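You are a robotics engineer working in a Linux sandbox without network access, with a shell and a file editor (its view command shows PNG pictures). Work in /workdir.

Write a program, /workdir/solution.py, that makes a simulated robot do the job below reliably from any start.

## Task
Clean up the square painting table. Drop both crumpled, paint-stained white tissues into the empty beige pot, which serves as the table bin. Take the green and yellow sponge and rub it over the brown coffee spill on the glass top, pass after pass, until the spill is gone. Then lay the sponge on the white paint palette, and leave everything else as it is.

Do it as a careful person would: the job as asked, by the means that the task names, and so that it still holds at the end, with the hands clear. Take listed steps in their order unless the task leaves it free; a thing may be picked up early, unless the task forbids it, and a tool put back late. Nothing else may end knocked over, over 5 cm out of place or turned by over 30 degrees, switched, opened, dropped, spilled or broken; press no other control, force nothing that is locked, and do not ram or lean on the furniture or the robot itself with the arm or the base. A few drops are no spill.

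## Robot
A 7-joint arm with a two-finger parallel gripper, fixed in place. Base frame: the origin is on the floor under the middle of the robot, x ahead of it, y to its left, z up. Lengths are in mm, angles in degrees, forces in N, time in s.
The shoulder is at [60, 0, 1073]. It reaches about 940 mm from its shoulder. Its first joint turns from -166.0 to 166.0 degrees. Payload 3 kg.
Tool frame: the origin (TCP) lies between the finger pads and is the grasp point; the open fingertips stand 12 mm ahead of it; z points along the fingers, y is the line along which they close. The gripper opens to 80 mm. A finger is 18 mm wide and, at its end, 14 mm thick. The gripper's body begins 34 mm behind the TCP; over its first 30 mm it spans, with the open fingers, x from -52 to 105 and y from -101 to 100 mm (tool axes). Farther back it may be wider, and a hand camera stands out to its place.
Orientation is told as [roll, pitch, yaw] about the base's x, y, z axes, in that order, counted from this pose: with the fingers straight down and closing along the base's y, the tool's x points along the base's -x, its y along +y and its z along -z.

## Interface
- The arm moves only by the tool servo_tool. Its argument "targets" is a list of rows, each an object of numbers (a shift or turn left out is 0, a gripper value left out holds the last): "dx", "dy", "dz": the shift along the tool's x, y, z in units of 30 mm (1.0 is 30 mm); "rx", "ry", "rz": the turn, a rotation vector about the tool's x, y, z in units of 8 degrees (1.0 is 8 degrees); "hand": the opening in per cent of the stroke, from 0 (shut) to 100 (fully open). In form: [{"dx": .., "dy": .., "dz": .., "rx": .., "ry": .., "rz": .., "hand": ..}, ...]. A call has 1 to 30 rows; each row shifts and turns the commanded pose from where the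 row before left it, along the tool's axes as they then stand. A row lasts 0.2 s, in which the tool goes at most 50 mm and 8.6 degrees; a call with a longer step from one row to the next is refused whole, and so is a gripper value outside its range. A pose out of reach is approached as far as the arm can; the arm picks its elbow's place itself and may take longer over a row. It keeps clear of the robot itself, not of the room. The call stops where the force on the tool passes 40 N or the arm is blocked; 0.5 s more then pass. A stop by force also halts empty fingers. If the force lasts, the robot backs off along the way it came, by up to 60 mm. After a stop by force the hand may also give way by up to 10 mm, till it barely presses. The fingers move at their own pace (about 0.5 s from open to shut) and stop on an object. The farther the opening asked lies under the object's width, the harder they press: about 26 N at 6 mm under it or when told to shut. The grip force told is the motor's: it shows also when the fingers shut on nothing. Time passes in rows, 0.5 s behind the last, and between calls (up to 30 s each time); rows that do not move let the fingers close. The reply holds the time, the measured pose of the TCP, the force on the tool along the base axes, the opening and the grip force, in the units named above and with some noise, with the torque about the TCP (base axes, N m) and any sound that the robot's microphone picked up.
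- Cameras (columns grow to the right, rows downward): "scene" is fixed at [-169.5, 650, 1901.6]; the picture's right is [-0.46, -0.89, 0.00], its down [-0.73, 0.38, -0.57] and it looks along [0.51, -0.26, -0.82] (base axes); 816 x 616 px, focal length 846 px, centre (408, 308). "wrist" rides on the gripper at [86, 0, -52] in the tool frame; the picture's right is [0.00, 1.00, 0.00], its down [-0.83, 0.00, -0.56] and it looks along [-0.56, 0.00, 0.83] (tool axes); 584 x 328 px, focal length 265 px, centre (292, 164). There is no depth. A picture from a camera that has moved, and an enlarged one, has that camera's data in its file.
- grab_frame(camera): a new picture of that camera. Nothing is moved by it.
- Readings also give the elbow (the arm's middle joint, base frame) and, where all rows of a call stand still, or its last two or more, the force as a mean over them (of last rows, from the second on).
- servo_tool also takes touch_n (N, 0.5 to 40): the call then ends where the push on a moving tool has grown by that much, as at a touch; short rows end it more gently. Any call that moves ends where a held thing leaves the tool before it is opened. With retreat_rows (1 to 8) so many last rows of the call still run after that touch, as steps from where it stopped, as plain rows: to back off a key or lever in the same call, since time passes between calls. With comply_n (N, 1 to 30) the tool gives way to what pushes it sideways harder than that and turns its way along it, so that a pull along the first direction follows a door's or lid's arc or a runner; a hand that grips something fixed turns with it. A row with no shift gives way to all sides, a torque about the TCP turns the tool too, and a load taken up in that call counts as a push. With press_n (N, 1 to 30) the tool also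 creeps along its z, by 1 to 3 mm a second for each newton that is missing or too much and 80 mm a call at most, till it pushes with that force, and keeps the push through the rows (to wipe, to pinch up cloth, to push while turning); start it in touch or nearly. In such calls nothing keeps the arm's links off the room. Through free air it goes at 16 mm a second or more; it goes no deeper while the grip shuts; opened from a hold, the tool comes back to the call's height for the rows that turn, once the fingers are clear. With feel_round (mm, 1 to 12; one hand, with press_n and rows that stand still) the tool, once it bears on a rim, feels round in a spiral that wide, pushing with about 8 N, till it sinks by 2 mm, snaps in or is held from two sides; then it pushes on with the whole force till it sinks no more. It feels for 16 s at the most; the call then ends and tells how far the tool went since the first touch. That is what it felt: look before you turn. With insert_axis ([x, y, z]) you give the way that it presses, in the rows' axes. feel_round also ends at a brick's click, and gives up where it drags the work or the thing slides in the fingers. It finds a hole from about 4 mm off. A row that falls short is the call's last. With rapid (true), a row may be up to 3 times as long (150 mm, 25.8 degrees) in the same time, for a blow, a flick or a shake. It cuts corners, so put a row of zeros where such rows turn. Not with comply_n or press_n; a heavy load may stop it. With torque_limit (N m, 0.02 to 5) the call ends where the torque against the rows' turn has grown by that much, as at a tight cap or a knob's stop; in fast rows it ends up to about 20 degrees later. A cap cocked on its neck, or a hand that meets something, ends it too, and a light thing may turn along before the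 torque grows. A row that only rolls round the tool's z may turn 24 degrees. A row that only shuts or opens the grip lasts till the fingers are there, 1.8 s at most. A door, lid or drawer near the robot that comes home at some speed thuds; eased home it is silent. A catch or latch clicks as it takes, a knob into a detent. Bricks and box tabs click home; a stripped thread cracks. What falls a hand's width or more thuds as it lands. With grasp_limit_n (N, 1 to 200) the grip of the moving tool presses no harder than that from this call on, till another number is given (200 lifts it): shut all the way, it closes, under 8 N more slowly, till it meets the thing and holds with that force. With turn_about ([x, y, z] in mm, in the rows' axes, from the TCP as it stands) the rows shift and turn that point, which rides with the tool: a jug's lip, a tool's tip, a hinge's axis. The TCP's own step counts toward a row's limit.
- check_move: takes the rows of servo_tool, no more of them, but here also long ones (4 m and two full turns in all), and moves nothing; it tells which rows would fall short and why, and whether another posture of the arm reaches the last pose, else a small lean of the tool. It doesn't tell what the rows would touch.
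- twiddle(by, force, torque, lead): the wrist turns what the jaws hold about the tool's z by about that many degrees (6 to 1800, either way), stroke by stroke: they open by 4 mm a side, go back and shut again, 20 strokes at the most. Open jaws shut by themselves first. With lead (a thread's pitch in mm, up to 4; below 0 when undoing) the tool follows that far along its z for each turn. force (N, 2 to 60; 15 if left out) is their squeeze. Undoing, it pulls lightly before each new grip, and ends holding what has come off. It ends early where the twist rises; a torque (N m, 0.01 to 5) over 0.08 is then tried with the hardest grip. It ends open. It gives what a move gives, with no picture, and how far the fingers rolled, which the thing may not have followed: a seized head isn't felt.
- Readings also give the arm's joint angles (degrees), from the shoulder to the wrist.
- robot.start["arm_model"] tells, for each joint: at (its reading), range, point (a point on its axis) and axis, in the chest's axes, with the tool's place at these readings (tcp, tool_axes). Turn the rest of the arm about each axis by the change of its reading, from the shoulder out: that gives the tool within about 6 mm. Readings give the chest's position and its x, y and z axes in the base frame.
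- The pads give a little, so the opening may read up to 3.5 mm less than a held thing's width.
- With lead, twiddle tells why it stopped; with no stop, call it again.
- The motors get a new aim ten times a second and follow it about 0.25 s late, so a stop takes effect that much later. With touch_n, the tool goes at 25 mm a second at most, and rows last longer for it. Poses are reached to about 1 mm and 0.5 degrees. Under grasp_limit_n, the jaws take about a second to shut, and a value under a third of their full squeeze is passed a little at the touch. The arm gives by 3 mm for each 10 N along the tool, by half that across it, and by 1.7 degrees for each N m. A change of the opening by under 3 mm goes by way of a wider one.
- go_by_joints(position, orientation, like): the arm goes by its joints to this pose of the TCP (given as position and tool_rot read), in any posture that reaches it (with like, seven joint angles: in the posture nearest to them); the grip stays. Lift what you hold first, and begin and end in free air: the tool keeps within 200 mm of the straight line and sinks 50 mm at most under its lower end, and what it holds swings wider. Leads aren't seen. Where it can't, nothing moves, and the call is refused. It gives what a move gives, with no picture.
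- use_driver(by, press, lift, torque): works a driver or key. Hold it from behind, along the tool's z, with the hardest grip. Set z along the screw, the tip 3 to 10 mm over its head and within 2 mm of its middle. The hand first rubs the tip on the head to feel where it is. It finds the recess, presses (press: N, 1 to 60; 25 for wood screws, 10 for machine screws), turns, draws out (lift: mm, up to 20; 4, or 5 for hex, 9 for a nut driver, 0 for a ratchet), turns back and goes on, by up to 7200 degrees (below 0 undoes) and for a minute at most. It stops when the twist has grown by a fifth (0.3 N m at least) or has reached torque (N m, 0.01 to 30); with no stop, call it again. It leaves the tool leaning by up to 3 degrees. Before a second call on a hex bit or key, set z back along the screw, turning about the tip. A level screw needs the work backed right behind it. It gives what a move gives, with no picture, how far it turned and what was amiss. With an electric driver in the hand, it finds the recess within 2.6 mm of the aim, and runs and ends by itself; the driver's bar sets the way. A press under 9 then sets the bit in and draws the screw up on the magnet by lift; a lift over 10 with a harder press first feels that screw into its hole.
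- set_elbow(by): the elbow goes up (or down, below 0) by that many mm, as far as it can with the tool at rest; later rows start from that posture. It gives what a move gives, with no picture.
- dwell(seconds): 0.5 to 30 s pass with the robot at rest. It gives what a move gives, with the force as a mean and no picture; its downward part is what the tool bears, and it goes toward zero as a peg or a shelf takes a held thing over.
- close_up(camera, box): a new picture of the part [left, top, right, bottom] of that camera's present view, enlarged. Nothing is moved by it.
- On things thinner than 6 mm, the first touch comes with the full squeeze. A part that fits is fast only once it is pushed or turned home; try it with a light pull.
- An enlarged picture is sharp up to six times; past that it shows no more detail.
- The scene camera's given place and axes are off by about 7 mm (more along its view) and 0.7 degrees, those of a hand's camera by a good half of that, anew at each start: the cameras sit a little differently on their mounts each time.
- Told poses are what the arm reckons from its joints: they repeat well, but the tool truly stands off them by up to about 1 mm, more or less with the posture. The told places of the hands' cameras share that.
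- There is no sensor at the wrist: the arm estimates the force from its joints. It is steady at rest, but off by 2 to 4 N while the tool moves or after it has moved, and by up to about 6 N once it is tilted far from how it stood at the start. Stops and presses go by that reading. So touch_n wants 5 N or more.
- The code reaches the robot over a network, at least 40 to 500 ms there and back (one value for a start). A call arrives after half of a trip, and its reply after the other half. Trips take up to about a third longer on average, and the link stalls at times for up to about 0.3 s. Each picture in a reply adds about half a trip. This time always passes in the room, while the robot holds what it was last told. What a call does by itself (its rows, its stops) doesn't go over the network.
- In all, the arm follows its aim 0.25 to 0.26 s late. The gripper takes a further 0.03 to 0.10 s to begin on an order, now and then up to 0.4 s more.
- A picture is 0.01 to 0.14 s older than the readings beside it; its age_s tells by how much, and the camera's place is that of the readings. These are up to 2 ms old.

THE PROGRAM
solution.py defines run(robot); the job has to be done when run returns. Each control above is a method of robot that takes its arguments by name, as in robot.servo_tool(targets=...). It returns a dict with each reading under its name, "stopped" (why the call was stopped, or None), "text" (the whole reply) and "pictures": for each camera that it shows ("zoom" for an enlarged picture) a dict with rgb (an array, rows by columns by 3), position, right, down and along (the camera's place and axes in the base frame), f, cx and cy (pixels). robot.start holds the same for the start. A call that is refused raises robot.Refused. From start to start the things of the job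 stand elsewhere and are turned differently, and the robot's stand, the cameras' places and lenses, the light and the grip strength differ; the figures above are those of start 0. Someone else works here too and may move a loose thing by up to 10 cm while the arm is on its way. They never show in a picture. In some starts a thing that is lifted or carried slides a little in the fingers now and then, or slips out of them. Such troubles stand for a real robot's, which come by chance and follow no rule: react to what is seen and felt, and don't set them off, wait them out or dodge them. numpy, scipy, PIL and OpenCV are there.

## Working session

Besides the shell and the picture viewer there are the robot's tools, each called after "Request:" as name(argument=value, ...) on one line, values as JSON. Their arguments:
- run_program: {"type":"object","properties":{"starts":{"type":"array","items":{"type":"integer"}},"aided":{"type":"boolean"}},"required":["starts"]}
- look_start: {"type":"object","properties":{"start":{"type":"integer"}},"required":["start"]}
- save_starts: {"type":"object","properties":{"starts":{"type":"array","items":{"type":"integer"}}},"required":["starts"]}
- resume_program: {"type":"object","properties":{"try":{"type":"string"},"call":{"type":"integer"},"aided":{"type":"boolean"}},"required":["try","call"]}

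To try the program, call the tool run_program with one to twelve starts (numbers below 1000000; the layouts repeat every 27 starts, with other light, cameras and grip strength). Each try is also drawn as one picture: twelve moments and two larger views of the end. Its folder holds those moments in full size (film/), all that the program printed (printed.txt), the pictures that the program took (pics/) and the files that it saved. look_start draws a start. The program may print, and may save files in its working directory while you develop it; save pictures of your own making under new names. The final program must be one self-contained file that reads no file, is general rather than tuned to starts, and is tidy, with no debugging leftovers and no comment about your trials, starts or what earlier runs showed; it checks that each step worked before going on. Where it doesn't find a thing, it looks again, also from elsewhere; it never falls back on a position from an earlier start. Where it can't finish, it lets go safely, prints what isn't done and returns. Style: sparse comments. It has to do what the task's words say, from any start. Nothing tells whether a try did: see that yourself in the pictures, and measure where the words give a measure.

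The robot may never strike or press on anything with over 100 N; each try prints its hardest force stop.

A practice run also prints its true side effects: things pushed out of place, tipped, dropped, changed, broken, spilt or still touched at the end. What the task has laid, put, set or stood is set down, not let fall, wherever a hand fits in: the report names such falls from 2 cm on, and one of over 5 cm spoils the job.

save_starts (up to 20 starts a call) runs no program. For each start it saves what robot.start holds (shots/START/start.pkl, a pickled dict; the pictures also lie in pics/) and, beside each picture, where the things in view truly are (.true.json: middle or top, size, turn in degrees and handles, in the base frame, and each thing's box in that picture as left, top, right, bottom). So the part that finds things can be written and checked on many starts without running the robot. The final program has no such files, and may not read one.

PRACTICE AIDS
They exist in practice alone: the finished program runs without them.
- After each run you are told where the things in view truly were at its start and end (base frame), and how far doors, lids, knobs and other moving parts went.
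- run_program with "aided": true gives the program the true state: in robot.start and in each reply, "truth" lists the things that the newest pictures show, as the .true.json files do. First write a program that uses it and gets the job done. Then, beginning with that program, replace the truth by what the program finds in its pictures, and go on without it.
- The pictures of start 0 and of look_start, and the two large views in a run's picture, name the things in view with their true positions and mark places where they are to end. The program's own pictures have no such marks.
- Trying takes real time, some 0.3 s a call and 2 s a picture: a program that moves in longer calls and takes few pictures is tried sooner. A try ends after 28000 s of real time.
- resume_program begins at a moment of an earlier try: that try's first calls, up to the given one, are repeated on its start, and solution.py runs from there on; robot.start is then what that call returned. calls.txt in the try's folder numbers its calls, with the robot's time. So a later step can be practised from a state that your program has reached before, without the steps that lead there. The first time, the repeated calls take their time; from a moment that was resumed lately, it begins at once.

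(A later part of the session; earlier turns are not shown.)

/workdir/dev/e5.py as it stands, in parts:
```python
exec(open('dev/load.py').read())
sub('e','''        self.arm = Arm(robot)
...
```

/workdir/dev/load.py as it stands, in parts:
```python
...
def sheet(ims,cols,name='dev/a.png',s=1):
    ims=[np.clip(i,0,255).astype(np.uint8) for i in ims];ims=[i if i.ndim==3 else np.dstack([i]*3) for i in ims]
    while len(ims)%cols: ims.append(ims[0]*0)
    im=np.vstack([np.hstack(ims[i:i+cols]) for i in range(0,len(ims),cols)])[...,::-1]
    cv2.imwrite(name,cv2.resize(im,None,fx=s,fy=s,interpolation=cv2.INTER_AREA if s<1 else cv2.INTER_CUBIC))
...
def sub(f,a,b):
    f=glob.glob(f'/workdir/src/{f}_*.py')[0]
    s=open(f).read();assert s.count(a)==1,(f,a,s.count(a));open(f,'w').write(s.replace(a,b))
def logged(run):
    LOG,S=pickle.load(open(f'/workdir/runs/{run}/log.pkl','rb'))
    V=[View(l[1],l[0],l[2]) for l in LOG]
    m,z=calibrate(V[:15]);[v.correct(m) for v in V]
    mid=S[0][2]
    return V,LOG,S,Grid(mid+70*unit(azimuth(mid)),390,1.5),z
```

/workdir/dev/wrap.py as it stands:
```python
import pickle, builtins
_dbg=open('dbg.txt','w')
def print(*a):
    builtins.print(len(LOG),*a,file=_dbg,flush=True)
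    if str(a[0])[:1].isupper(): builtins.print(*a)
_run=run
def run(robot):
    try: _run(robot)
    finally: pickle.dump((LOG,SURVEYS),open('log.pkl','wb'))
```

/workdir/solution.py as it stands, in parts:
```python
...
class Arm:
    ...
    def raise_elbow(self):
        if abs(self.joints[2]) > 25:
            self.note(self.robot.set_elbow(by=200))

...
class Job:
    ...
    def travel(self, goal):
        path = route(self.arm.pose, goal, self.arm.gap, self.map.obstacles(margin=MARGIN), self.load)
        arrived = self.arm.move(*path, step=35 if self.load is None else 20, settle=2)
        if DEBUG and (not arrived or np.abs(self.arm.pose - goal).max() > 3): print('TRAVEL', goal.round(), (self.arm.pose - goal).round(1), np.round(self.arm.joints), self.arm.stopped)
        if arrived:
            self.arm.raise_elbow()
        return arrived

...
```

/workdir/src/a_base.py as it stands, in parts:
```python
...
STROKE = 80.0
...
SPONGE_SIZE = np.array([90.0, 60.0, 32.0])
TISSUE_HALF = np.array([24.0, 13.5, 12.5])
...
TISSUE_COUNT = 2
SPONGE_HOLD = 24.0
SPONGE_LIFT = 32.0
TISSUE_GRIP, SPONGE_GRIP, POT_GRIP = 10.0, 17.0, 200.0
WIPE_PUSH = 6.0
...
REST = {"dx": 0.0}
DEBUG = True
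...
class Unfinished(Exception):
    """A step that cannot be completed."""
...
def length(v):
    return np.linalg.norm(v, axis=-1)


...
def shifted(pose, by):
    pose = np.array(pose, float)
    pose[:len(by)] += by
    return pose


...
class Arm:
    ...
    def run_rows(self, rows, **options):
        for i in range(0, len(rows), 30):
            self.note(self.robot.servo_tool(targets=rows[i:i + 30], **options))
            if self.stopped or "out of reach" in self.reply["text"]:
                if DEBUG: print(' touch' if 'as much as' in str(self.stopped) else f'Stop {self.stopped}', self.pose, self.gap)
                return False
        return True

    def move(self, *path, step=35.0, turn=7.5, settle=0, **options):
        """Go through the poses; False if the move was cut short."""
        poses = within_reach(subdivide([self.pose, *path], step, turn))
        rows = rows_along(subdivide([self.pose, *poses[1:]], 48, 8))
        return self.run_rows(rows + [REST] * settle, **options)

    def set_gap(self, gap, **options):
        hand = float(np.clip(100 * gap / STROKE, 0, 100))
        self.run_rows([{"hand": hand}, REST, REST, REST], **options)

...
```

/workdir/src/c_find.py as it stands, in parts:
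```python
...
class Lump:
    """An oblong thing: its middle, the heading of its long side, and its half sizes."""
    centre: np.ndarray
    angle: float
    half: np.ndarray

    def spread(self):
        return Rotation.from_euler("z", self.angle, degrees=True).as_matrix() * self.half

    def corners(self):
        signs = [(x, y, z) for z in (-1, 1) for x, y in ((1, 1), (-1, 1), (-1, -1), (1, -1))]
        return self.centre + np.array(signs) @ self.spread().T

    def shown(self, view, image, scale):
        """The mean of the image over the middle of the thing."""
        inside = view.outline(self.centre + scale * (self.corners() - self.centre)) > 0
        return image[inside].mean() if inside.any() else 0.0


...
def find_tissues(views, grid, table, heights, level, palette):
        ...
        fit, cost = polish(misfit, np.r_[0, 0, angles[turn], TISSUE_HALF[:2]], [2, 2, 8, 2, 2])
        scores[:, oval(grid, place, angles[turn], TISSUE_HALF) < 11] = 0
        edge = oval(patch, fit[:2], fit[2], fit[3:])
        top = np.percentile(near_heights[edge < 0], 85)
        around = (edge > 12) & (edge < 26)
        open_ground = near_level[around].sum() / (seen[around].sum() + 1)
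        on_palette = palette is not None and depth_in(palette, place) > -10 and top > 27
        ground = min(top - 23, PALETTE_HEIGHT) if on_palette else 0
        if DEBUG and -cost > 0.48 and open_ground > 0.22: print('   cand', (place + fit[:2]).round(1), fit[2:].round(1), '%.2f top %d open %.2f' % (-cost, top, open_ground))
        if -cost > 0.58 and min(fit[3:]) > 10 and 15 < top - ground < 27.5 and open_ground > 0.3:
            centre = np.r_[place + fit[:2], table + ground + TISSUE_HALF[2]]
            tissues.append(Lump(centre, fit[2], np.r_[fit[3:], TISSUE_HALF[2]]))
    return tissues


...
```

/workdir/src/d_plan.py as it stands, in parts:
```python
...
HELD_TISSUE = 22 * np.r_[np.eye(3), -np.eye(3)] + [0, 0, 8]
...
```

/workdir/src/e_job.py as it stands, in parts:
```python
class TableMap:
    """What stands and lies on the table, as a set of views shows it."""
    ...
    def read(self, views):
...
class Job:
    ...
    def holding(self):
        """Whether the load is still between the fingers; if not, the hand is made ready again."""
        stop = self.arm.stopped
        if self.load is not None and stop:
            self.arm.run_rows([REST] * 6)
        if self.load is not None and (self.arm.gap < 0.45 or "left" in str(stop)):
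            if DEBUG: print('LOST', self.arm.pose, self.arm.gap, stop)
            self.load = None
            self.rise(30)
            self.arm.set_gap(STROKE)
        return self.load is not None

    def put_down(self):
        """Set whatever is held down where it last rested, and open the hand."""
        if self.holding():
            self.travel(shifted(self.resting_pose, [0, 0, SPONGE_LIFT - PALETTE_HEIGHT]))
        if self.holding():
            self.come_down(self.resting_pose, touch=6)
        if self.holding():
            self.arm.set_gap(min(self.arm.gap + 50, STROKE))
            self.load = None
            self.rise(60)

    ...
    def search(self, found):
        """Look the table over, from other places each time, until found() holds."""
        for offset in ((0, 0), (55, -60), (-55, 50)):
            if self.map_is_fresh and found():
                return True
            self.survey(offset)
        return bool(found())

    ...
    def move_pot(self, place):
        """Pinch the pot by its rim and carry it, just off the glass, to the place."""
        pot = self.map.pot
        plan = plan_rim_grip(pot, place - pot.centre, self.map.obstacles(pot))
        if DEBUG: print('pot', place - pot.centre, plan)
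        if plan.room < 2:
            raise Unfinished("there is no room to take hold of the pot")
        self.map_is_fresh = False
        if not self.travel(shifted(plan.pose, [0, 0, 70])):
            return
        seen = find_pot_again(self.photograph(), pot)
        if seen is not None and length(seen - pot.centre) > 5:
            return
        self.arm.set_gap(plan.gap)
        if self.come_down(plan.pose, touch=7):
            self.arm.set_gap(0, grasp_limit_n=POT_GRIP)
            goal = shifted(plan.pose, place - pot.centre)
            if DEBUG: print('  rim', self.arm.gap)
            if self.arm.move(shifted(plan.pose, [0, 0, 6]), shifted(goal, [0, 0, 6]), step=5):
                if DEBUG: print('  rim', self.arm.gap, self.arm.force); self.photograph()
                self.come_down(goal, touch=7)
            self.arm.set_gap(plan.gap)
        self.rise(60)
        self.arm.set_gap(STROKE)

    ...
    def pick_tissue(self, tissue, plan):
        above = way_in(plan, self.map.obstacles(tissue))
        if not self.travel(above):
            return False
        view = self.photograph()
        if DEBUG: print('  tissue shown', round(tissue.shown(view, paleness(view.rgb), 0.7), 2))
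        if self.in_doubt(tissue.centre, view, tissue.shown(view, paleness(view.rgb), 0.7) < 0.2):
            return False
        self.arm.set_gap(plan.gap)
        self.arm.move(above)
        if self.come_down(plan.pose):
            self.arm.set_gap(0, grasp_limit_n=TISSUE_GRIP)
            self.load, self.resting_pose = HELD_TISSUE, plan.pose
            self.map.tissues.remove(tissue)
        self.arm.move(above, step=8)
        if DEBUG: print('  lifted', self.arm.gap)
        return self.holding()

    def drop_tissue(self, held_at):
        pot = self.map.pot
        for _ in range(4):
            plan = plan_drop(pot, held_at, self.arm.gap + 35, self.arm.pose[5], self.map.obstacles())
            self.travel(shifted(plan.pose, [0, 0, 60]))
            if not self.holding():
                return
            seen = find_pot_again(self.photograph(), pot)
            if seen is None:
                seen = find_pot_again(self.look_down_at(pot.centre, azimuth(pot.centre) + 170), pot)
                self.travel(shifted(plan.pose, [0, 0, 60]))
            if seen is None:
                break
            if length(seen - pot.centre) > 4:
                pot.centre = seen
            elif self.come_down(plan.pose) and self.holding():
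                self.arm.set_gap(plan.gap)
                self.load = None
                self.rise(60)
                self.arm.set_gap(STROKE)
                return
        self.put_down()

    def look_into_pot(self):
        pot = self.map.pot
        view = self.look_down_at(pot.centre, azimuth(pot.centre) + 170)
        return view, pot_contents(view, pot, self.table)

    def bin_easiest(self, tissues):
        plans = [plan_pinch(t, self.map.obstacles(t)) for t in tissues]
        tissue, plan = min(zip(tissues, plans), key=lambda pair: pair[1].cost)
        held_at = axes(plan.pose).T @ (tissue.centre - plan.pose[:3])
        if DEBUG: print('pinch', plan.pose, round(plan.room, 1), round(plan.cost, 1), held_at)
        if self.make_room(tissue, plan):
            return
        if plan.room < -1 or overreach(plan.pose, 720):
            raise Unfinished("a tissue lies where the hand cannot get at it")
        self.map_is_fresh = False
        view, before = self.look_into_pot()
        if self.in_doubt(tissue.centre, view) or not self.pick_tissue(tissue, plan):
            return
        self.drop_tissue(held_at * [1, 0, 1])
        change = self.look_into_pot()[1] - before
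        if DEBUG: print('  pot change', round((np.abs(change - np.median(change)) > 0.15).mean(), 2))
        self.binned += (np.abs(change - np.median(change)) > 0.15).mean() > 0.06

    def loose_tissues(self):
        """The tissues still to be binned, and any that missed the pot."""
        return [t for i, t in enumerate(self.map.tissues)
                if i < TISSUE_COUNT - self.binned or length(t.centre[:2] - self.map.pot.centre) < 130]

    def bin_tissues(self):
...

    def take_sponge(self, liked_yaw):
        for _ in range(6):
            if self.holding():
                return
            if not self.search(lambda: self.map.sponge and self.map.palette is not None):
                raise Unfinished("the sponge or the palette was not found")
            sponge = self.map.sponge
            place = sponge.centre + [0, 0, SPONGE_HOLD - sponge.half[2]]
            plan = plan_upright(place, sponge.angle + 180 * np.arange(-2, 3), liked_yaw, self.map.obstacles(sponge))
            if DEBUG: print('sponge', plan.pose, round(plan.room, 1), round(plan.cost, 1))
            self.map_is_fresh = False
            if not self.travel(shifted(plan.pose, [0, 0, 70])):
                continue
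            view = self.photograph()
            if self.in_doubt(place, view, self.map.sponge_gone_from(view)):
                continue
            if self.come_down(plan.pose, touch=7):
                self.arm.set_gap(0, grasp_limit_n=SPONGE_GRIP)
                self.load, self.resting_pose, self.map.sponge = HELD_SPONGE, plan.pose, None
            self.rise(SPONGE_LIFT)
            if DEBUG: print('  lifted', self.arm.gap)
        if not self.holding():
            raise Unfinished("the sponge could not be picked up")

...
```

View /workdir/dev/a.png

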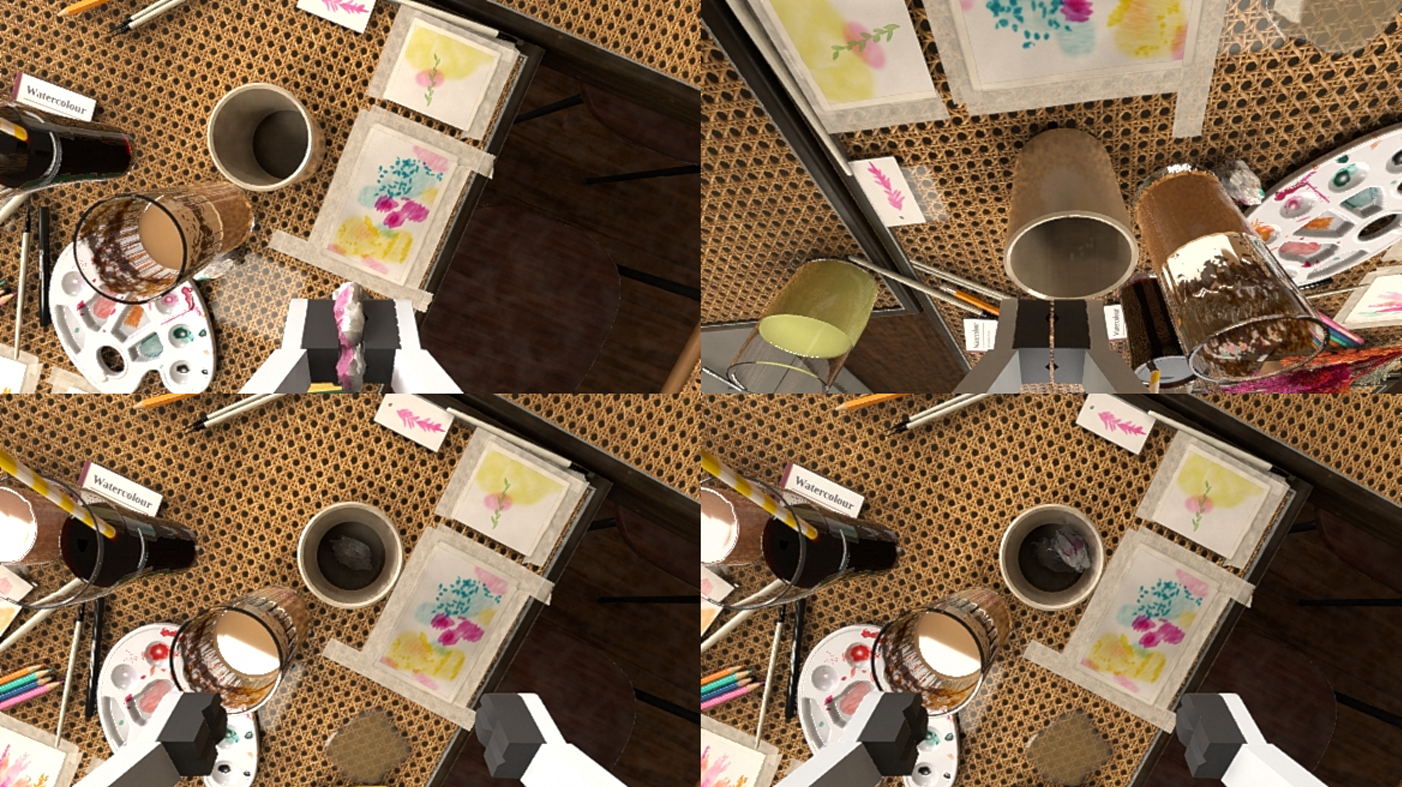

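```bash
cd /workdir && cat > dev/e6.py <<'E'
exec(open('dev/load.py').read())
sub('a','SPONGE_HOLD = 24.0','SPONGE_HOLD = 23.0')
sub('a','TISSUE_GRIP, SPONGE_GRIP, POT_GRIP = 10.0, 17.0, 200.0','SOFT_GRIP, FULL_GRIP = 10.0, 200.0')
sub('e','TISSUE_GRIP','SOFT_GRIP');sub('e','SPONGE_GRIP','SOFT_GRIP');sub('e','POT_GRIP','FULL_GRIP')
sub('c','''    half: np.ndarray

    def spread''','''    half: np.ndarray
    faint: bool = False

    def spread''')
sub('c','''        if DEBUG and -cost > 0.48 and open_ground > 0.22: print''','''        if DEBUG and -cost > 0.38 and open_ground > 0.22 and 13 < top - ground < 29 and min(fit[3:]) > 9: print''')
sub('c','''        if -cost > 0.58 and min(fit[3:]) > 10 and 15 < top - ground < 27.5 and open_ground > 0.3:
''','''        stands_out = (-cost > 0.6 and open_ground > 0.3) or (-cost > 0.45 and open_ground > 0.7)
        if stands_out and min(fit[3:]) > 10.2 and 15 < top - ground < 27.5:
''')
sub('c','np.r_[fit[3:], TISSUE_HALF[2]]))','np.r_[fit[3:], TISSUE_HALF[2]], faint=-cost < 0.64))')
sub('e','''        stop = self.arm.stopped
        if self.load is not None and stop:
            self.arm.run_rows([REST] * 6)
        if self.load is not None and (self.arm.gap < 0.45 or "left" in str(stop)):
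''','''        if self.load is None:
            return False
        stop = self.arm.stopped
        if stop:
            self.arm.run_rows([REST] * 6)
        if self.arm.gap < (0.45 if self.load is HELD_TISSUE else 2.5) or "left" in str(stop):
''')
sub('e','''            if self.arm.move(shifted(plan.pose, [0, 0, 6]), shifted(goal, [0, 0, 6]), step=5):
''','''            if self.arm.gap > 2 and self.arm.move(shifted(plan.pose, [0, 0, 6]), shifted(goal, [0, 0, 6]), step=5):
''')
sub('e','''    def drop_tissue(self, held_at):
''','''    def drop_tissue(self, held_at):
        """Let the tissue go in the pot's mouth; False if it did not get there."""
''')
sub('e','''            if not self.holding():
                return
            seen = find_pot_again''','''            if not self.holding():
                break
            seen = find_pot_again''')
sub('e','''                self.arm.set_gap(STROKE)
                return
        self.put_down()
''','''                self.arm.set_gap(STROKE)
                return True
        self.put_down()
        return False
''')
sub('e','''        self.drop_tissue(held_at * [1, 0, 1])
        change = self.look_into_pot()[1] - before
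        if DEBUG: print('  pot change', round((np.abs(change - np.median(change)) > 0.15).mean(), 2))
        self.binned += (np.abs(change - np.median(change)) > 0.15).mean() > 0.06
''','''        if self.drop_tissue(held_at * [1, 0, 1]):
            change = self.look_into_pot()[1] - before
            if DEBUG: print('  pot change', round((np.abs(change - np.median(change)) > 0.15).mean(), 2))
            self.binned += int((np.abs(change - np.median(change)) > 0.15).mean() > 0.12)
''')
sub('e','''        """The tissues still to be binned, and any that missed the pot."""
        return [t for i, t in enumerate(self.map.tissues)
                if i < TISSUE_COUNT - self.binned or length(t.centre[:2] - self.map.pot.centre) < 130]
''','''        """The tissues on the table; a faint one counts only while one is missing."""
        return [t for i, t in enumerate(self.map.tissues) if not t.faint or i < TISSUE_COUNT - self.binned]
''')
sub('e','''            if self.holding():
                return
            if not self.search(lambda: self.map.sponge and''','''            if self.holding() and self.arm.gap > SPONGE_SIZE[1] / 3:
                return
            self.put_down()
            if not self.search(lambda: self.map.sponge and''')
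sub('e','''        if not self.holding():
            raise Unfinished("the sponge could not be picked up")''','''        raise Unfinished("the sponge could not be picked up")''')
sub('e','''    def take_sponge(self, liked_yaw):
        for _ in range(6):''','''    def take_sponge(self, liked_yaw):
        """Get a square hold on the sponge; one that has rolled in the fingers is taken anew."""
        for _ in range(7):''')
E
python3 dev/e6.py
cat > dev/t24.py <<'E'
exec(open('dev/load.py').read())
cv2.setNumThreads(1)
for r in sys.argv[1:]:
    V,L,S,G,z=logged(r)
    for k,(a,b,_) in enumerate(S):
        print(r,k,flush=True);M=TableMap(G,z,V[a:b]);print('   =>',[(t.centre[:2].round().tolist(),bool(t.faint)) for t in M.tissues],flush=True)
E
(OMP_NUM_THREADS=1 python3 dev/t24.py 016_start55 016_start62 015_start{68,69,58} 010_start{42,46} > dev/o1.txt 2>&1 & OMP_NUM_THREADS=1 python3 dev/t24.py 016_start57 015_start{63,51,54} 010_start{43,56,61} > dev/o2.txt 2>&1; wait); cat dev/o1.txt dev/o2.txt | awk '/^0/{r=$0} /cand/{s=$(NF-4); if (s<0.67) print r,$0}' | cut -c1-110 | head -120
```

```text
016_start55 2    cand [733.4 219. ] [17.1 21.3 14.2] 0.55 top 18 open 0.81
016_start55 3    cand [732.9 219. ] [25.8 20.5 14.7] 0.48 top 16 open 0.80
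016_start55 4    cand [732.7 218.3] [17.9 20.7 14.6] 0.50 top 18 open 0.80
016_start55 5    cand [732.4 218.7] [17.  20.1 14.1] 0.53 top 18 open 0.81
016_start62 2    cand [306.3 782.1] [79.8 25.2 11.3] 0.49 top 28 open 0.30
016_start62 3    cand [305.1 784.7] [86.8 25.7 10.3] 0.48 top 28 open 0.31
016_start62 4    cand [305.  780.8] [80.1 25.  11.2] 0.45 top 28 open 0.30
016_start62 5    cand [296.7 765.4] [28.7 24.3 10.2] 0.51 top 28 open 0.24
015_start69 0    cand [244.2 369.7] [97.9 19.8 12.7] 0.52 top 28 open 0.58
015_start69 1    cand [569.4 503.3] [133.5  28.3  11.6] 0.66 top 22 open 0.76
010_start42 0    cand [240.7 364.9] [-1.8 21.4 11.8] 0.51 top 28 open 0.54
016_start57 0    cand [296.  270.9] [126.7  21.6  11.7] 0.55 top 28 open 0.59
015_start63 0    cand [245.5 265.9] [161.2  23.1  11.6] 0.48 top 28 open 0.52
010_start56 0    cand [394.6  50.3] [115.4  21.9  12.6] 0.48 top 28 open 0.54
```

```bash
cd /workdir && python3 - <<'E'
exec(open('dev/load.py').read())
sub('e','''        if arrived:
            self.arm.raise_elbow()''','''        if DEBUG and self.load is not None and length(path[0][:2] - goal[:2]) > 50: print('  carried at', round(path[0][2] - self.table))
        if arrived:
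            self.arm.raise_elbow()''')
E
cat src/*.py dev/trouble.py dev/wrap.py > solution.py
```

```text
(no output)
```

Request:
run_program(starts=[55,62,59,74], aided=true)

```text
start 55: the program ran to its end; ended at 797 s after 463 calls; force stops 0; side effects: none; picture: runs/018_start55/film.png
truly, at the start (base frame, mm): crumpled tissue middle [573.0, 403.0, 762.0]; brush pot middle [757.0, 384.0, 800.0], turned 13.0 degrees; crumpled tissue middle [583.0, 361.0, 763.0]; sponge middle [435.0, 250.0, 766.0]; used palette middle [475.0, 467.0, 754.0], turned -90.0 degrees; magenta pencil middle [333.0, 390.0, 780.0], turned 97.0 degrees; unfinished bouquet painting middle [290.0, 469.0, 750.0], turned -90.0 degrees; top tape on the unfinished painting middle [373.0, 471.0, 751.0], turned -90.0 degrees; right tape on the unfinished painting middle [286.0, 414.0, 750.0], turned 0.0 degrees; lentil doughnut middle [334.0, 341.0, 766.0]; left tape on the unfinished painting middle [297.0, 525.0, 750.0], turned 0.0 degrees; chutney cup middle [286.0, 319.0, 771.0], turned -90.0 degrees; right tape on the finished painting middle [293.0, 564.0, 750.0], turned 1.0 degrees; bottom tape on the unfinished painting middle [207.0, 475.0, 751.0], turned -90.0 degrees; steel bowl middle [317.0, 315.0, 766.0], turned -90.0 degrees; lentil doughnut middle [336.0, 290.0, 767.0]
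truly, at the end (base frame, mm): brush pot middle [757.0, 384.0, 800.0], turned 13.0 degrees; crumpled tissue middle [765.0, 392.0, 767.0]; sponge middle [476.0, 476.0, 775.0]; used palette middle [475.0, 468.0, 754.0], turned -90.0 degrees; magenta pencil middle [333.0, 390.0, 780.0], turned 97.0 degrees; unfinished bouquet painting middle [290.0, 469.0, 750.0], turned -90.0 degrees; top tape on the unfinished painting middle [373.0, 471.0, 751.0], turned -90.0 degrees; right tape on the unfinished painting middle [286.0, 414.0, 750.0], turned 0.0 degrees; lentil doughnut middle [334.0, 341.0, 766.0]; left tape on the unfinished painting middle [297.0, 525.0, 750.0], turned 0.0 degrees; chutney cup middle [286.0, 319.0, 771.0], turned -90.0 degrees; right tape on the finished painting middle [293.0, 564.0, 750.0], turned 1.0 degrees; steel bowl middle [317.0, 315.0, 766.0], turned -90.0 degrees; bottom tape on the unfinished painting middle [207.0, 475.0, 751.0], turned -90.0 degrees; lentil doughnut middle [336.0, 290.0, 767.0]; pen cap middle [453.0, 567.0, 755.0], turned -168.0 degrees
INJECT tissue
DOUBT [555.9 309.4 764.2]
INJECT pot
INJECT tslip
LOST [756.5 341.3 928.2   0.9   0.6  51.2] 0.0 None
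INJECT sponge
DOUBT [462.9 269.5 774.7]
INJECT palette
INJECT sslip
LOST [481.9 321.  836.6  -0.    0.1 -27.4] 0.0 None

start 62: the program ran to its end; ended at 962 s after 544 calls; force stops 0; side effects: none; picture: runs/018_start62/film.png
truly, at the start (base frame, mm): crumpled tissue middle [573.0, 403.0, 762.0]; brush pot middle [734.0, 398.0, 800.0], turned -178.0 degrees; crumpled tissue middle [583.0, 361.0, 763.0]; sponge middle [435.0, 250.0, 766.0]; used palette middle [475.0, 467.0, 754.0], turned -90.0 degrees; magenta pencil middle [333.0, 390.0, 780.0], turned 97.0 degrees; bottom tape on the unfinished painting middle [208.0, 475.0, 751.0], turned -90.0 degrees; right tape on the unfinished painting middle [286.0, 414.0, 750.0], turned 0.0 degrees; chutney cup middle [287.0, 319.0, 771.0], turned -90.0 degrees; unfinished bouquet painting middle [291.0, 469.0, 750.0], turned -90.0 degrees; lentil doughnut middle [334.0, 341.0, 766.0]; left tape on the unfinished painting middle [297.0, 525.0, 750.0], turned 0.0 degrees; steel bowl middle [317.0, 315.0, 766.0], turned -90.0 degrees; right tape on the finished painting middle [293.0, 564.0, 750.0], turned 1.0 degrees; cream paper scrap middle [231.0, 295.0, 750.0], turned -81.0 degrees; top tape on the unfinished painting middle [373.0, 471.0, 751.0], turned -90.0 degrees
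truly, at the end (base frame, mm): brush pot middle [734.0, 398.0, 800.0], turned -178.0 degrees; sponge middle [477.0, 473.0, 775.0]; used palette middle [475.0, 467.0, 754.0], turned -90.0 degrees; magenta pencil middle [333.0, 390.0, 780.0], turned 97.0 degrees; bottom tape on the unfinished painting middle [208.0, 475.0, 751.0], turned -90.0 degrees; right tape on the unfinished painting middle [286.0, 414.0, 750.0], turned 0.0 degrees; chutney cup middle [287.0, 319.0, 771.0], turned -90.0 degrees; unfinished bouquet painting middle [291.0, 469.0, 750.0], turned -90.0 degrees; lentil doughnut middle [334.0, 341.0, 766.0]; left tape on the unfinished painting middle [297.0, 525.0, 750.0], turned 0.0 degrees; steel bowl middle [317.0, 315.0, 766.0], turned -90.0 degrees; cream paper scrap middle [231.0, 295.0, 750.0], turned -81.0 degrees; right tape on the finished painting middle [293.0, 564.0, 750.0], turned 1.0 degrees; lentil doughnut middle [336.0, 290.0, 767.0]; top tape on the unfinished painting middle [373.0, 471.0, 751.0], turned -90.0 degrees; bottom tape on the finished painting middle [216.0, 612.0, 751.0], turned -87.0 degrees
INJECT tissue
DOUBT [549.9 302.7 763.6]
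INJECT pot
INJECT tslip
LOST [712.2 326.4 927.4   4.2   7.5  61.6] 0.0 None
INJECT sponge
DOUBT [478.4 279.8 774.1]
INJECT sslip
LOST [615.8 233.8 806.5   0.2  -0.1  -2.6] 0.0 None
INJECT palette
DOUBT [499.5 392.  783.1]

start 59: the program ran to its end; ended at 760 s after 393 calls; force stops 0; side effects: none; picture: runs/018_start59/film.png
truly, at the start (base frame, mm): crumpled tissue middle [573.0, 453.0, 762.0]; brush pot middle [718.0, 457.0, 800.0], turned -86.0 degrees; crumpled tissue middle [583.0, 411.0, 763.0]; sponge middle [435.0, 300.0, 766.0]; used palette middle [475.0, 517.0, 754.0], turned -90.0 degrees
truly, at the end (base frame, mm): brush pot middle [718.0, 457.0, 800.0], turned -86.0 degrees; sponge middle [477.0, 525.0, 775.0]; used palette middle [475.0, 517.0, 754.0], turned -90.0 degrees
truly, parts that move: greeting card cover turns from 0 (shut) to 178 (open) degrees: 36 at the start, 36 to 36 on the way, 36 at the end
INJECT tissue
DOUBT [557.1 361.5 764.4]
INJECT pot
INJECT sponge
DOUBT [466.9 324.5 774.9]
INJECT palette
INJECT sslip
LOST [520.4 308.7 837.5   0.1  -0.2 213.9] 0.0 None

start 74: the program ran to its end; ended at 903 s after 502 calls; force stops 0; side effects: none; picture: runs/018_start74/film.png
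truly, at the start (base frame, mm): crumpled tissue middle [623.0, 403.0, 762.0]; brush pot middle [773.0, 402.0, 800.0], turned -63.0 degrees; crumpled tissue middle [633.0, 361.0, 763.0]; sponge middle [485.0, 250.0, 766.0]; used palette middle [525.0, 467.0, 754.0], turned -90.0 degrees; bottom tape on the unfinished painting middle [258.0, 475.0, 751.0], turned -90.0 degrees; magenta pencil middle [383.0, 390.0, 780.0], turned 97.0 degrees; chutney cup middle [337.0, 319.0, 771.0], turned -90.0 degrees; right tape on the unfinished painting middle [336.0, 414.0, 750.0], turned 0.0 degrees; unfinished bouquet painting middle [341.0, 469.0, 750.0], turned -90.0 degrees; cream paper scrap middle [281.0, 295.0, 750.0], turned -81.0 degrees; lentil doughnut middle [384.0, 341.0, 766.0]; left tape on the unfinished painting middle [347.0, 525.0, 750.0], turned 0.0 degrees; steel bowl middle [367.0, 315.0, 766.0], turned -90.0 degrees; bottom tape on the finished painting middle [266.0, 612.0, 751.0], turned -87.0 degrees; right tape on the finished painting middle [343.0, 564.0, 750.0], turned 1.0 degrees
truly, at the end (base frame, mm): crumpled tissue middle [789.0, 411.0, 771.0]; brush pot middle [773.0, 402.0, 800.0], turned -63.0 degrees; sponge middle [526.0, 474.0, 775.0]; used palette middle [525.0, 467.0, 754.0], turned -90.0 degrees; bottom tape on the unfinished painting middle [258.0, 475.0, 751.0], turned -90.0 degrees; magenta pencil middle [383.0, 390.0, 780.0], turned 97.0 degrees; chutney cup middle [337.0, 319.0, 771.0], turned -90.0 degrees; right tape on the unfinished painting middle [336.0, 414.0, 750.0], turned 0.0 degrees; unfinished bouquet painting middle [341.0, 469.0, 750.0], turned -90.0 degrees; cream paper scrap middle [281.0, 295.0, 750.0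], turned -81.0 degrees; lentil doughnut middle [384.0, 341.0, 766.0]; left tape on the unfinished painting middle [347.0, 525.0, 750.0], turned 0.0 degrees; steel bowl middle [367.0, 315.0, 766.0], turned -90.0 degrees; bottom tape on the finished painting middle [266.0, 612.0, 751.0], turned -87.0 degrees; right tape on the finished painting middle [343.0, 564.0, 750.0], turned 1.0 degrees; lentil doughnut middle [386.0, 290.0, 767.0]
INJECT tissue
DOUBT [615.  323.4 763.4]
INJECT pot
INJECT tslip
LOST [774.4 344.7 933.    0.9   1.7  99.1] 0.0 None
INJECT sponge
DOUBT [523.2 270.  773.9]
INJECT sslip
LOST [520.6 242.2 806.1  -0.1   0.   -0.4] 0.0 None
INJECT palette
DOUBT [551.3 391.3 782.9]
```

```bash
cd /workdir && for s in 55 62 59 74; do echo == $s; grep "pinch\|change\|carried\|lifted\|rubbed\|wipe\|lay\|touch" runs/018_start$s/dbg.txt | cut -c1-75 | sed 's/  */ /g' | tr '\n' ';'; echo; done
cat > dev/t25.py <<'E'
exec(open('dev/load.py').read())
ims=[]
for r in sys.argv[1:]:
    LOG,S=pickle.load(open(f'runs/{r}/log.pkl','rb'));import re
    n=int(re.findall(r'(\d+) +pot change',open(f'runs/{r}/dbg.txt').read())[-1])
    ims.append(LOG[n-1][1]['rgb'][70:210,222:362])
sheet(ims,len(ims),s=2)
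E
python3 dev/t25.py 018_start{55,62,59,74}
```

```text
== 55
21 pinch [556.4 309.6 768.3 -0.5 -0.4 77.4] 30.1 1.5 [0.3 0.4 4.1];41 pinch [584.4 357.5 768.1 13.7 26. 63.2] 14.4 6.0 [-0.7 2. 4.9];43 lifted 8.7;43 carried at 176;44 carried at 254;45 carried at 254;63 pinch [822.8 303.4 770.2 6.8 3.3 -16.6] 13.0 10.6 [3.8 7.9 6.4];65 lifted 9.4;65 carried at 177;67 pot change 0.49;85 pinch [558.2 397.2 768.3 28.1 -8. -17.2] 3.7 28.9 [-6.1 9.8 8.2];87 lifted 6.2;87 carried at 177;89 pot change 0.66;107 wipe [532.9 267. ] 6206.625 -27;127 lifted 42.6;127 carried at 56;127 rubbed [ 0.8 2.3 -5. 0.4 0.4 0.2] [0.6 2.6 5.9] 42.8 None;127 carried at 55;134 lay [500.2 393.9 783.7 0. 0. -28.2] 12.5 4.3;153 lifted 43.0;153 lay [476.1 475.1 783.7 0. 0. 143.8] 12.5 4.3;153 carried at 115;
== 62
21 pinch [549.7 303.1 767.7 -0. 0.1 71.1] 30.0 1.6 [ 0.3 -0.3 4.1];41 pinch [579.4 357.3 767.5 14.2 25.6 61.2] 14.5 6.1 [-1.3 -0.7 5.2];43 lifted 8.6;61 pinch [728.2 320.4 768.3 -14.3 37.3 -66.7] 16.3 4.5 [-1.4 0.7 4.9];63 lifted 6.7;63 carried at 177;65 pot change 0.4;83 pinch [555.7 397.1 769.5 28.7 -5.6 -16.9] 5.1 28.1 [-5.2 11. 10.3];85 lifted 5.1;85 carried at 177;87 pot change 0.46;105 wipe [529.6 266.4] 5927.622505187988 -2;125 lifted 43.5;125 carried at 55;125 rubbed [ 0.8 1.1 -4.8 -0.3 0.4 -0.1] [-0.3 2.5 5.7] 43.5 None;144 lifted 43.5;144 carried at 55;144 rubbed [ 0.1 0.7 -5.1 0.1 0.2 -0.1] [1. 2.2 5.4] 43.5 None;144 carried at 55;151 lay [499.5 392. 783.1 0. 0. -3.3] 12.5 4.2;151 carried at 55;152 carried at 54;171 lifted 44.5;171 lay [474.9 473. 783.1 0. 0. 178.7] 12.5 4.4;171 carried at 115;
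== 59
21 pinch [556.6 361.7 768.2 -0.1 0. 77.3] 30.7 1.5 [ 0.1 -0.5 3.8];41 pinch [583.5 407.7 768.4 13.7 25.9 62.6] 14.7 6.0 [-0.8 1.3 5.1];43 lifted 7.0;43 carried at 176;46 pot change 0.48;64 pinch [561.8 442.9 769.8 29.8 -2.1 -8.5] 3.6 29.1 [-3.2 10.8 8.6];66 lifted 6.3;66 carried at 179;68 pot change 0.45;86 wipe [533.2 316.9] 6486.747505187988 214;106 lifted 38.5;106 carried at 55;106 rubbed [ 2.3 -0.5 -4.3 0.4 0. 0.2] [ 1.6 -3. 8.2] 35.9 None;106 carried at 55;113 lay [500.7 444. 783.9 0. 0. 225.2] 12.5 4.4;132 lifted 38.5;132 lay [476.7 525.4 783.9 0. 0. 211.6] 12.5 4.3;132 carried at 55;
== 74
21 pinch [613.3 323. 767.3 0.6 2.3 89.5] 28.4 1.4 [-0.2 -1.7 3.9];41 pinch [633.7 357.1 767.2 13.6 25.9 61.8] 14.4 6.2 [-1.5 0.8 5.2];43 lifted 7.0;43 carried at 177;44 carried at 254;45 carried at 255;63 pinch [811.4 326.7 767.3 4.1 28.4 81.6] 15.7 4.4 [-0.8 4.2 4.9];65 lifted 6.3;65 carried at 182;67 pot change 0.4;85 pinch [612. 393.1 770. 29.6 -2.6 -12.3] 4.8 27.1 [-2.8 10.9 9.9];87 lifted 7.2;87 carried at 182;89 pot change 0.75;107 wipe [583.2 265.1] 6351.75133895874 -1;127 lifted 43.4;146 lifted 43.4;146 rubbed [ 0.5 2. -6.5 0.2 0.6 0.1] [0.4 2.6 6.4] 43.6 None;146 carried at 55;153 lay [551.3 391.3 782.9 0. 0. -1.5] 12.5 4.2;153 carried at 55;154 carried at 55;173 lifted 43.4;173 lay [527.4 473.8 782.9 0. 0. 180.4] 12.5 4.2;173 carried at 115;
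```

View /workdir/dev/a.png

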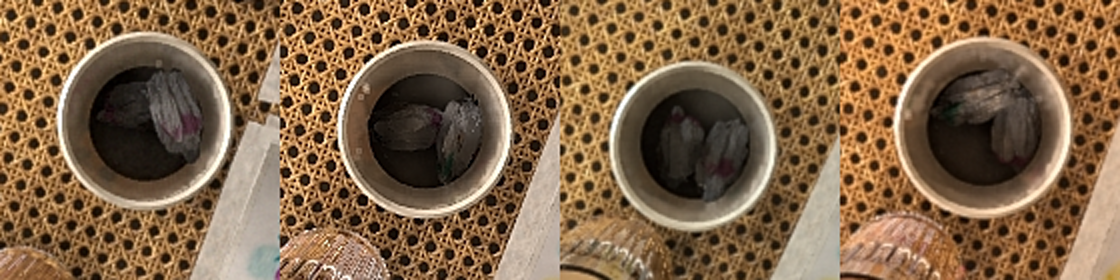

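```bash
cd /workdir && sed -i 's/^SPONGE_HOLD = 23.0/SPONGE_HOLD = 24.0/' src/a_base.py && cat src/*.py dev/wrap.py > solution.py
```

```text
(no output)
```

Request:
run_program(starts=[87,91,92,93,94,98,99,102,103,104,106,107])

```text
start 87: the program ran to its end; ended at 504 s after 239 calls; force stops 0; side effects: none; picture: runs/019_start87/film.png
truly, at the start (base frame, mm): crumpled tissue middle [623.0, 453.0, 762.0]; brush pot middle [807.0, 427.0, 800.0], turned 3.0 degrees; crumpled tissue middle [633.0, 411.0, 763.0]; sponge middle [485.0, 300.0, 766.0]; used palette middle [525.0, 517.0, 754.0], turned -90.0 degrees
truly, at the end (base frame, mm): brush pot middle [807.0, 427.0, 800.0], turned 3.0 degrees; sponge middle [526.0, 524.0, 775.0]; used palette middle [525.0, 517.0, 754.0], turned -90.0 degrees

start 91: the program ran to its end; ended at 474 s after 262 calls; force stops 0; side effects: none; picture: runs/019_start91/film.png
truly, at the start (base frame, mm): crumpled tissue middle [573.0, 403.0, 762.0]; brush pot middle [772.0, 378.0, 800.0], turned -2.0 degrees; crumpled tissue middle [583.0, 361.0, 763.0]; sponge middle [435.0, 250.0, 766.0]; used palette middle [475.0, 467.0, 754.0], turned -90.0 degrees
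truly, at the end (base frame, mm): crumpled tissue middle [791.0, 387.0, 769.0]; brush pot middle [772.0, 378.0, 800.0], turned -2.0 degrees; crumpled tissue middle [757.0, 371.0, 767.0]; sponge middle [476.0, 474.0, 775.0]; used palette middle [475.0, 467.0, 754.0], turned -90.0 degrees

start 92: the program ran to its end; ended at 488 s after 257 calls; force stops 0; side effects: none; picture: runs/019_start92/film.png
truly, at the start (base frame, mm): crumpled tissue middle [523.0, 503.0, 762.0]; brush pot middle [727.0, 491.0, 800.0], turned 82.0 degrees; crumpled tissue middle [533.0, 461.0, 763.0]; sponge middle [385.0, 350.0, 766.0]; used palette middle [425.0, 567.0, 754.0], turned -90.0 degrees; magenta pencil middle [283.0, 490.0, 780.0], turned 97.0 degrees; chutney cup middle [237.0, 419.0, 771.0], turned -90.0 degrees; bottom tape on the unfinished painting middle [158.0, 575.0, 751.0], turned -90.0 degrees; lentil doughnut middle [284.0, 441.0, 766.0]; right tape on the unfinished painting middle [236.0, 514.0, 750.0], turned 0.0 degrees; unfinished bouquet painting middle [241.0, 569.0, 750.0], turned -90.0 degrees; steel bowl middle [267.0, 415.0, 766.0], turned -90.0 degrees; cream paper scrap middle [181.0, 395.0, 750.0], turned -81.0 degrees; lentil doughnut middle [286.0, 390.0, 767.0]; left tape on the unfinished painting middle [247.0, 625.0, 750.0], turned 0.0 degrees; top tape on the unfinished painting middle [323.0, 571.0, 751.0], turned -90.0 degrees
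truly, at the end (base frame, mm): brush pot middle [727.0, 491.0, 800.0], turned 82.0 degrees; crumpled tissue middle [735.0, 504.0, 767.0]; sponge middle [426.0, 576.0, 775.0]; used palette middle [425.0, 567.0, 754.0], turned -90.0 degrees; magenta pencil middle [283.0, 490.0, 780.0], turned 97.0 degrees; chutney cup middle [237.0, 419.0, 771.0], turned -90.0 degrees; bottom tape on the unfinished painting middle [158.0, 575.0, 751.0], turned -90.0 degrees; right tape on the unfinished painting middle [236.0, 514.0, 750.0], turned 0.0 degrees; lentil doughnut middle [284.0, 441.0, 766.0]; unfinished bouquet painting middle [241.0, 569.0, 750.0], turned -90.0 degrees; steel bowl middle [267.0, 415.0, 766.0], turned -90.0 degrees; cream paper scrap middle [181.0, 395.0, 750.0], turned -81.0 degrees; lentil doughnut middle [286.0, 390.0, 767.0]; left tape on the unfinished painting middle [247.0, 625.0, 750.0], turned 0.0 degrees; top tape on the unfinished painting middle [323.0, 571.0, 751.0], turned -90.0 degrees; right tape on the finished painting middle [244.0, 664.0, 750.0], turned 1.0 degrees
truly, parts that move: greeting card cover turns from 0 (shut) to 178 (open) degrees: 36 at the start, 36 to 36 on the way, 36 at the end

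start 93: the program ran to its end; ended at 452 s after 241 calls; force stops 0; side effects: none; picture: runs/019_start93/film.png
truly, at the start (base frame, mm): crumpled tissue middle [623.0, 453.0, 762.0]; brush pot middle [780.0, 457.0, 800.0], turned 15.0 degrees; crumpled tissue middle [633.0, 411.0, 763.0]; sponge middle [485.0, 300.0, 766.0]; used palette middle [525.0, 517.0, 754.0], turned -90.0 degrees
truly, at the end (base frame, mm): brush pot middle [780.0, 457.0, 800.0], turned 15.0 degrees; crumpled tissue middle [789.0, 455.0, 767.0]; sponge middle [525.0, 524.0, 775.0]; used palette middle [524.0, 517.0, 754.0], turned -90.0 degrees

start 94: the program ran to its end; ended at 649 s after 342 calls; force stops 0; side effects: none; picture: runs/019_start94/film.png
truly, at the start (base frame, mm): crumpled tissue middle [623.0, 503.0, 762.0]; brush pot middle [777.0, 505.0, 800.0], turned 107.0 degrees; crumpled tissue middle [633.0, 461.0, 763.0]; sponge middle [485.0, 350.0, 766.0]; used palette middle [525.0, 567.0, 754.0], turned -90.0 degrees; lentil doughnut middle [386.0, 390.0, 767.0]
truly, at the end (base frame, mm): brush pot middle [777.0, 505.0, 800.0], turned 107.0 degrees; sponge middle [524.0, 576.0, 775.0]; used palette middle [525.0, 567.0, 754.0], turned -90.0 degrees; lentil doughnut middle [386.0, 390.0, 767.0]
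TRACES 45 [515.8 382.3]
TRACES 33 [519.7 393.8]

start 98: the program ran to its end; ended at 429 s after 234 calls; force stops 0; side effects: none; picture: runs/019_start98/film.png
truly, at the start (base frame, mm): crumpled tissue middle [623.0, 503.0, 762.0]; brush pot middle [767.0, 511.0, 800.0], turned -85.0 degrees; crumpled tissue middle [633.0, 461.0, 763.0]; sponge middle [485.0, 350.0, 766.0]; used palette middle [525.0, 567.0, 754.0], turned -90.0 degrees; cream paper scrap middle [281.0, 395.0, 750.0], turned -81.0 degrees; chutney cup middle [336.0, 419.0, 771.0], turned -90.0 degrees; bottom tape on the unfinished painting middle [257.0, 575.0, 751.0], turned -90.0 degrees; steel bowl middle [367.0, 415.0, 766.0], turned -90.0 degrees; lentil doughnut middle [386.0, 390.0, 767.0]; magenta pencil middle [383.0, 490.0, 780.0], turned 97.0 degrees; lentil doughnut middle [384.0, 441.0, 766.0]; right tape on the unfinished painting middle [336.0, 514.0, 750.0], turned 0.0 degrees
truly, at the end (base frame, mm): brush pot middle [767.0, 511.0, 800.0], turned -85.0 degrees; sponge middle [525.0, 574.0, 775.0]; used palette middle [525.0, 567.0, 754.0], turned -90.0 degrees; cream paper scrap middle [281.0, 395.0, 750.0], turned -81.0 degrees; chutney cup middle [336.0, 419.0, 771.0], turned -90.0 degrees; bottom tape on the unfinished painting middle [257.0, 575.0, 751.0], turned -90.0 degrees; steel bowl middle [367.0, 415.0, 766.0], turned -90.0 degrees; lentil doughnut middle [386.0, 390.0, 767.0]; magenta pencil middle [383.0, 490.0, 780.0], turned 97.0 degrees; lentil doughnut middle [384.0, 441.0, 766.0]; right tape on the unfinished painting middle [336.0, 514.0, 750.0], turned 0.0 degrees

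start 99: the program ran to its end; ended at 515 s after 234 calls; force stops 0; side effects: none; picture: runs/019_start99/film.png
truly, at the start (base frame, mm): crumpled tissue middle [573.0, 503.0, 762.0]; brush pot middle [717.0, 480.0, 800.0], turned 90.0 degrees; crumpled tissue middle [583.0, 461.0, 763.0]; sponge middle [453.0, 350.0, 766.0]; used palette middle [475.0, 567.0, 754.0], turned -90.0 degrees; cream paper scrap middle [231.0, 395.0, 750.0], turned -81.0 degrees; chutney cup middle [287.0, 419.0, 771.0], turned -90.0 degrees
truly, at the end (base frame, mm): brush pot middle [717.0, 480.0, 800.0], turned 90.0 degrees; sponge middle [475.0, 575.0, 775.0]; used palette middle [475.0, 567.0, 754.0], turned -90.0 degrees; cream paper scrap middle [231.0, 395.0, 750.0], turned -81.0 degrees; chutney cup middle [287.0, 419.0, 771.0], turned -90.0 degrees

start 102: the program ran to its end; ended at 525 s after 246 calls; force stops 0; side effects: none; picture: runs/019_start102/film.png
truly, at the start (base frame, mm): crumpled tissue middle [573.0, 453.0, 762.0]; brush pot middle [767.0, 424.0, 800.0], turned 72.0 degrees; crumpled tissue middle [583.0, 411.0, 763.0]; sponge middle [443.0, 282.0, 766.0]; used palette middle [475.0, 517.0, 754.0], turned -90.0 degrees; bottom tape on the unfinished painting middle [207.0, 525.0, 751.0], turned -90.0 degrees; chutney cup middle [286.0, 369.0, 771.0], turned -90.0 degrees; cream paper scrap middle [231.0, 345.0, 750.0], turned -81.0 degrees; magenta pencil middle [333.0, 440.0, 780.0], turned 97.0 degrees; right tape on the unfinished painting middle [286.0, 464.0, 750.0], turned 0.0 degrees; steel bowl middle [317.0, 365.0, 766.0], turned -90.0 degrees; lentil doughnut middle [334.0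, 391.0, 766.0]; unfinished bouquet painting middle [290.0, 519.0, 750.0], turned -90.0 degrees; lentil doughnut middle [336.0, 340.0, 767.0]
truly, at the end (base frame, mm): crumpled tissue middle [768.0, 408.0, 794.0]; brush pot middle [767.0, 424.0, 800.0], turned 72.0 degrees; crumpled tissue middle [780.0, 421.0, 767.0]; sponge middle [475.0, 526.0, 775.0]; used palette middle [475.0, 517.0, 754.0], turned -90.0 degrees; bottom tape on the unfinished painting middle [207.0, 525.0, 751.0], turned -90.0 degrees; chutney cup middle [286.0, 369.0, 771.0], turned -90.0 degrees; cream paper scrap middle [231.0, 345.0, 750.0], turned -81.0 degrees; magenta pencil middle [333.0, 440.0, 780.0], turned 97.0 degrees; right tape on the unfinished painting middle [286.0, 464.0, 750.0], turned 0.0 degrees; steel bowl middle [317.0, 365.0, 766.0], turned -90.0 degrees; unfinished bouquet painting middle [290.0, 519.0, 750.0], turned -90.0 degrees; lentil doughnut middle [334.0, 391.0, 766.0]; lentil doughnut middle [336.0, 340.0, 767.0]

start 103: the program ran to its end; ended at 475 s after 254 calls; force stops 0; side effects: none; picture: runs/019_start103/film.png
truly, at the start (base frame, mm): crumpled tissue middle [573.0, 453.0, 762.0]; brush pot middle [733.0, 426.0, 800.0], turned 71.0 degrees; crumpled tissue middle [583.0, 411.0, 763.0]; sponge middle [435.0, 300.0, 766.0]; used palette middle [475.0, 517.0, 754.0], turned -90.0 degrees; lentil doughnut middle [336.0, 340.0, 767.0]; steel bowl middle [317.0, 365.0, 766.0], turned -90.0 degrees; chutney cup middle [286.0, 369.0, 771.0], turned -90.0 degrees; lentil doughnut middle [334.0, 391.0, 766.0]
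truly, at the end (base frame, mm): brush pot middle [733.0, 426.0, 800.0], turned 71.0 degrees; sponge middle [477.0, 525.0, 775.0]; used palette middle [475.0, 517.0, 754.0], turned -90.0 degrees; lentil doughnut middle [336.0, 340.0, 767.0]; steel bowl middle [317.0, 365.0, 766.0], turned -90.0 degrees; chutney cup middle [286.0, 369.0, 771.0], turned -90.0 degrees; lentil doughnut middle [334.0, 391.0, 766.0]
truly, parts that move: greeting card cover turns from 0 (shut) to 178 (open) degrees: 36 at the start, 36 to 36 on the way, 36 at the end

start 104: the program ran to its end; ended at 476 s after 236 calls; force stops 0; side effects: none; picture: runs/019_start104/film.png
truly, at the start (base frame, mm): crumpled tissue middle [623.0, 453.0, 762.0]; brush pot middle [819.0, 428.0, 800.0], turned 83.0 degrees; crumpled tissue middle [633.0, 411.0, 763.0]; sponge middle [485.0, 300.0, 766.0]; used palette middle [525.0, 517.0, 754.0], turned -90.0 degrees
truly, at the end (base frame, mm): brush pot middle [819.0, 428.0, 800.0], turned 83.0 degrees; sponge middle [525.0, 525.0, 775.0]; used palette middle [525.0, 517.0, 754.0], turned -90.0 degrees

start 106: the program ran to its end; ended at 458 s after 252 calls; force stops 0; side effects: none; picture: runs/019_start106/film.png
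truly, at the start (base frame, mm): crumpled tissue middle [573.0, 453.0, 762.0]; brush pot middle [720.0, 438.0, 800.0], turned -3.0 degrees; crumpled tissue middle [583.0, 411.0, 763.0]; sponge middle [435.0, 300.0, 766.0]; used palette middle [475.0, 517.0, 754.0], turned -90.0 degrees; lentil doughnut middle [336.0, 340.0, 767.0]; steel bowl middle [317.0, 365.0, 766.0], turned -90.0 degrees; bottom tape on the garden painting middle [615.0, 317.0, 751.0], turned -92.0 degrees; chutney cup middle [286.0, 369.0, 771.0], turned -90.0 degrees
truly, at the end (base frame, mm): brush pot middle [720.0, 438.0, 800.0], turned -3.0 degrees; sponge middle [477.0, 525.0, 775.0]; used palette middle [475.0, 517.0, 754.0], turned -90.0 degrees; lentil doughnut middle [336.0, 340.0, 767.0]; steel bowl middle [317.0, 365.0, 766.0], turned -90.0 degrees; bottom tape on the garden painting middle [615.0, 317.0, 751.0], turned -92.0 degrees; chutney cup middle [286.0, 369.0, 771.0], turned -90.0 degrees
truly, parts that move: greeting card cover turns from 0 (shut) to 178 (open) degrees: 36 at the start, 36 to 36 on the way, 36 at the end

start 107: the program ran to its end; ended at 508 s after 246 calls; force stops 0; side effects: none; picture: runs/019_start107/film.png
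truly, at the start (base frame, mm): crumpled tissue middle [623.0, 403.0, 762.0]; brush pot middle [782.0, 402.0, 800.0], turned -168.0 degrees; crumpled tissue middle [633.0, 361.0, 763.0]; sponge middle [500.0, 245.0, 766.0]; used palette middle [525.0, 467.0, 754.0], turned -90.0 degrees; cream paper scrap middle [281.0, 295.0, 750.0], turned -81.0 degrees; bottom tape on the unfinished painting middle [258.0, 475.0, 751.0], turned -90.0 degrees; chutney cup middle [337.0, 319.0, 771.0], turned -90.0 degrees; magenta pencil middle [383.0, 390.0, 780.0], turned 97.0 degrees
truly, at the end (base frame, mm): crumpled tissue middle [791.0, 408.0, 785.0]; brush pot middle [782.0, 402.0, 800.0], turned -168.0 degrees; sponge middle [525.0, 474.0, 775.0]; used palette middle [525.0, 467.0, 754.0], turned -90.0 degrees; cream paper scrap middle [281.0, 295.0, 750.0], turned -81.0 degrees; bottom tape on the unfinished painting middle [258.0, 475.0, 751.0], turned -90.0 degrees; chutney cup middle [337.0, 319.0, 771.0], turned -90.0 degrees; magenta pencil middle [383.0, 390.0, 780.0], turned 97.0 degrees
```

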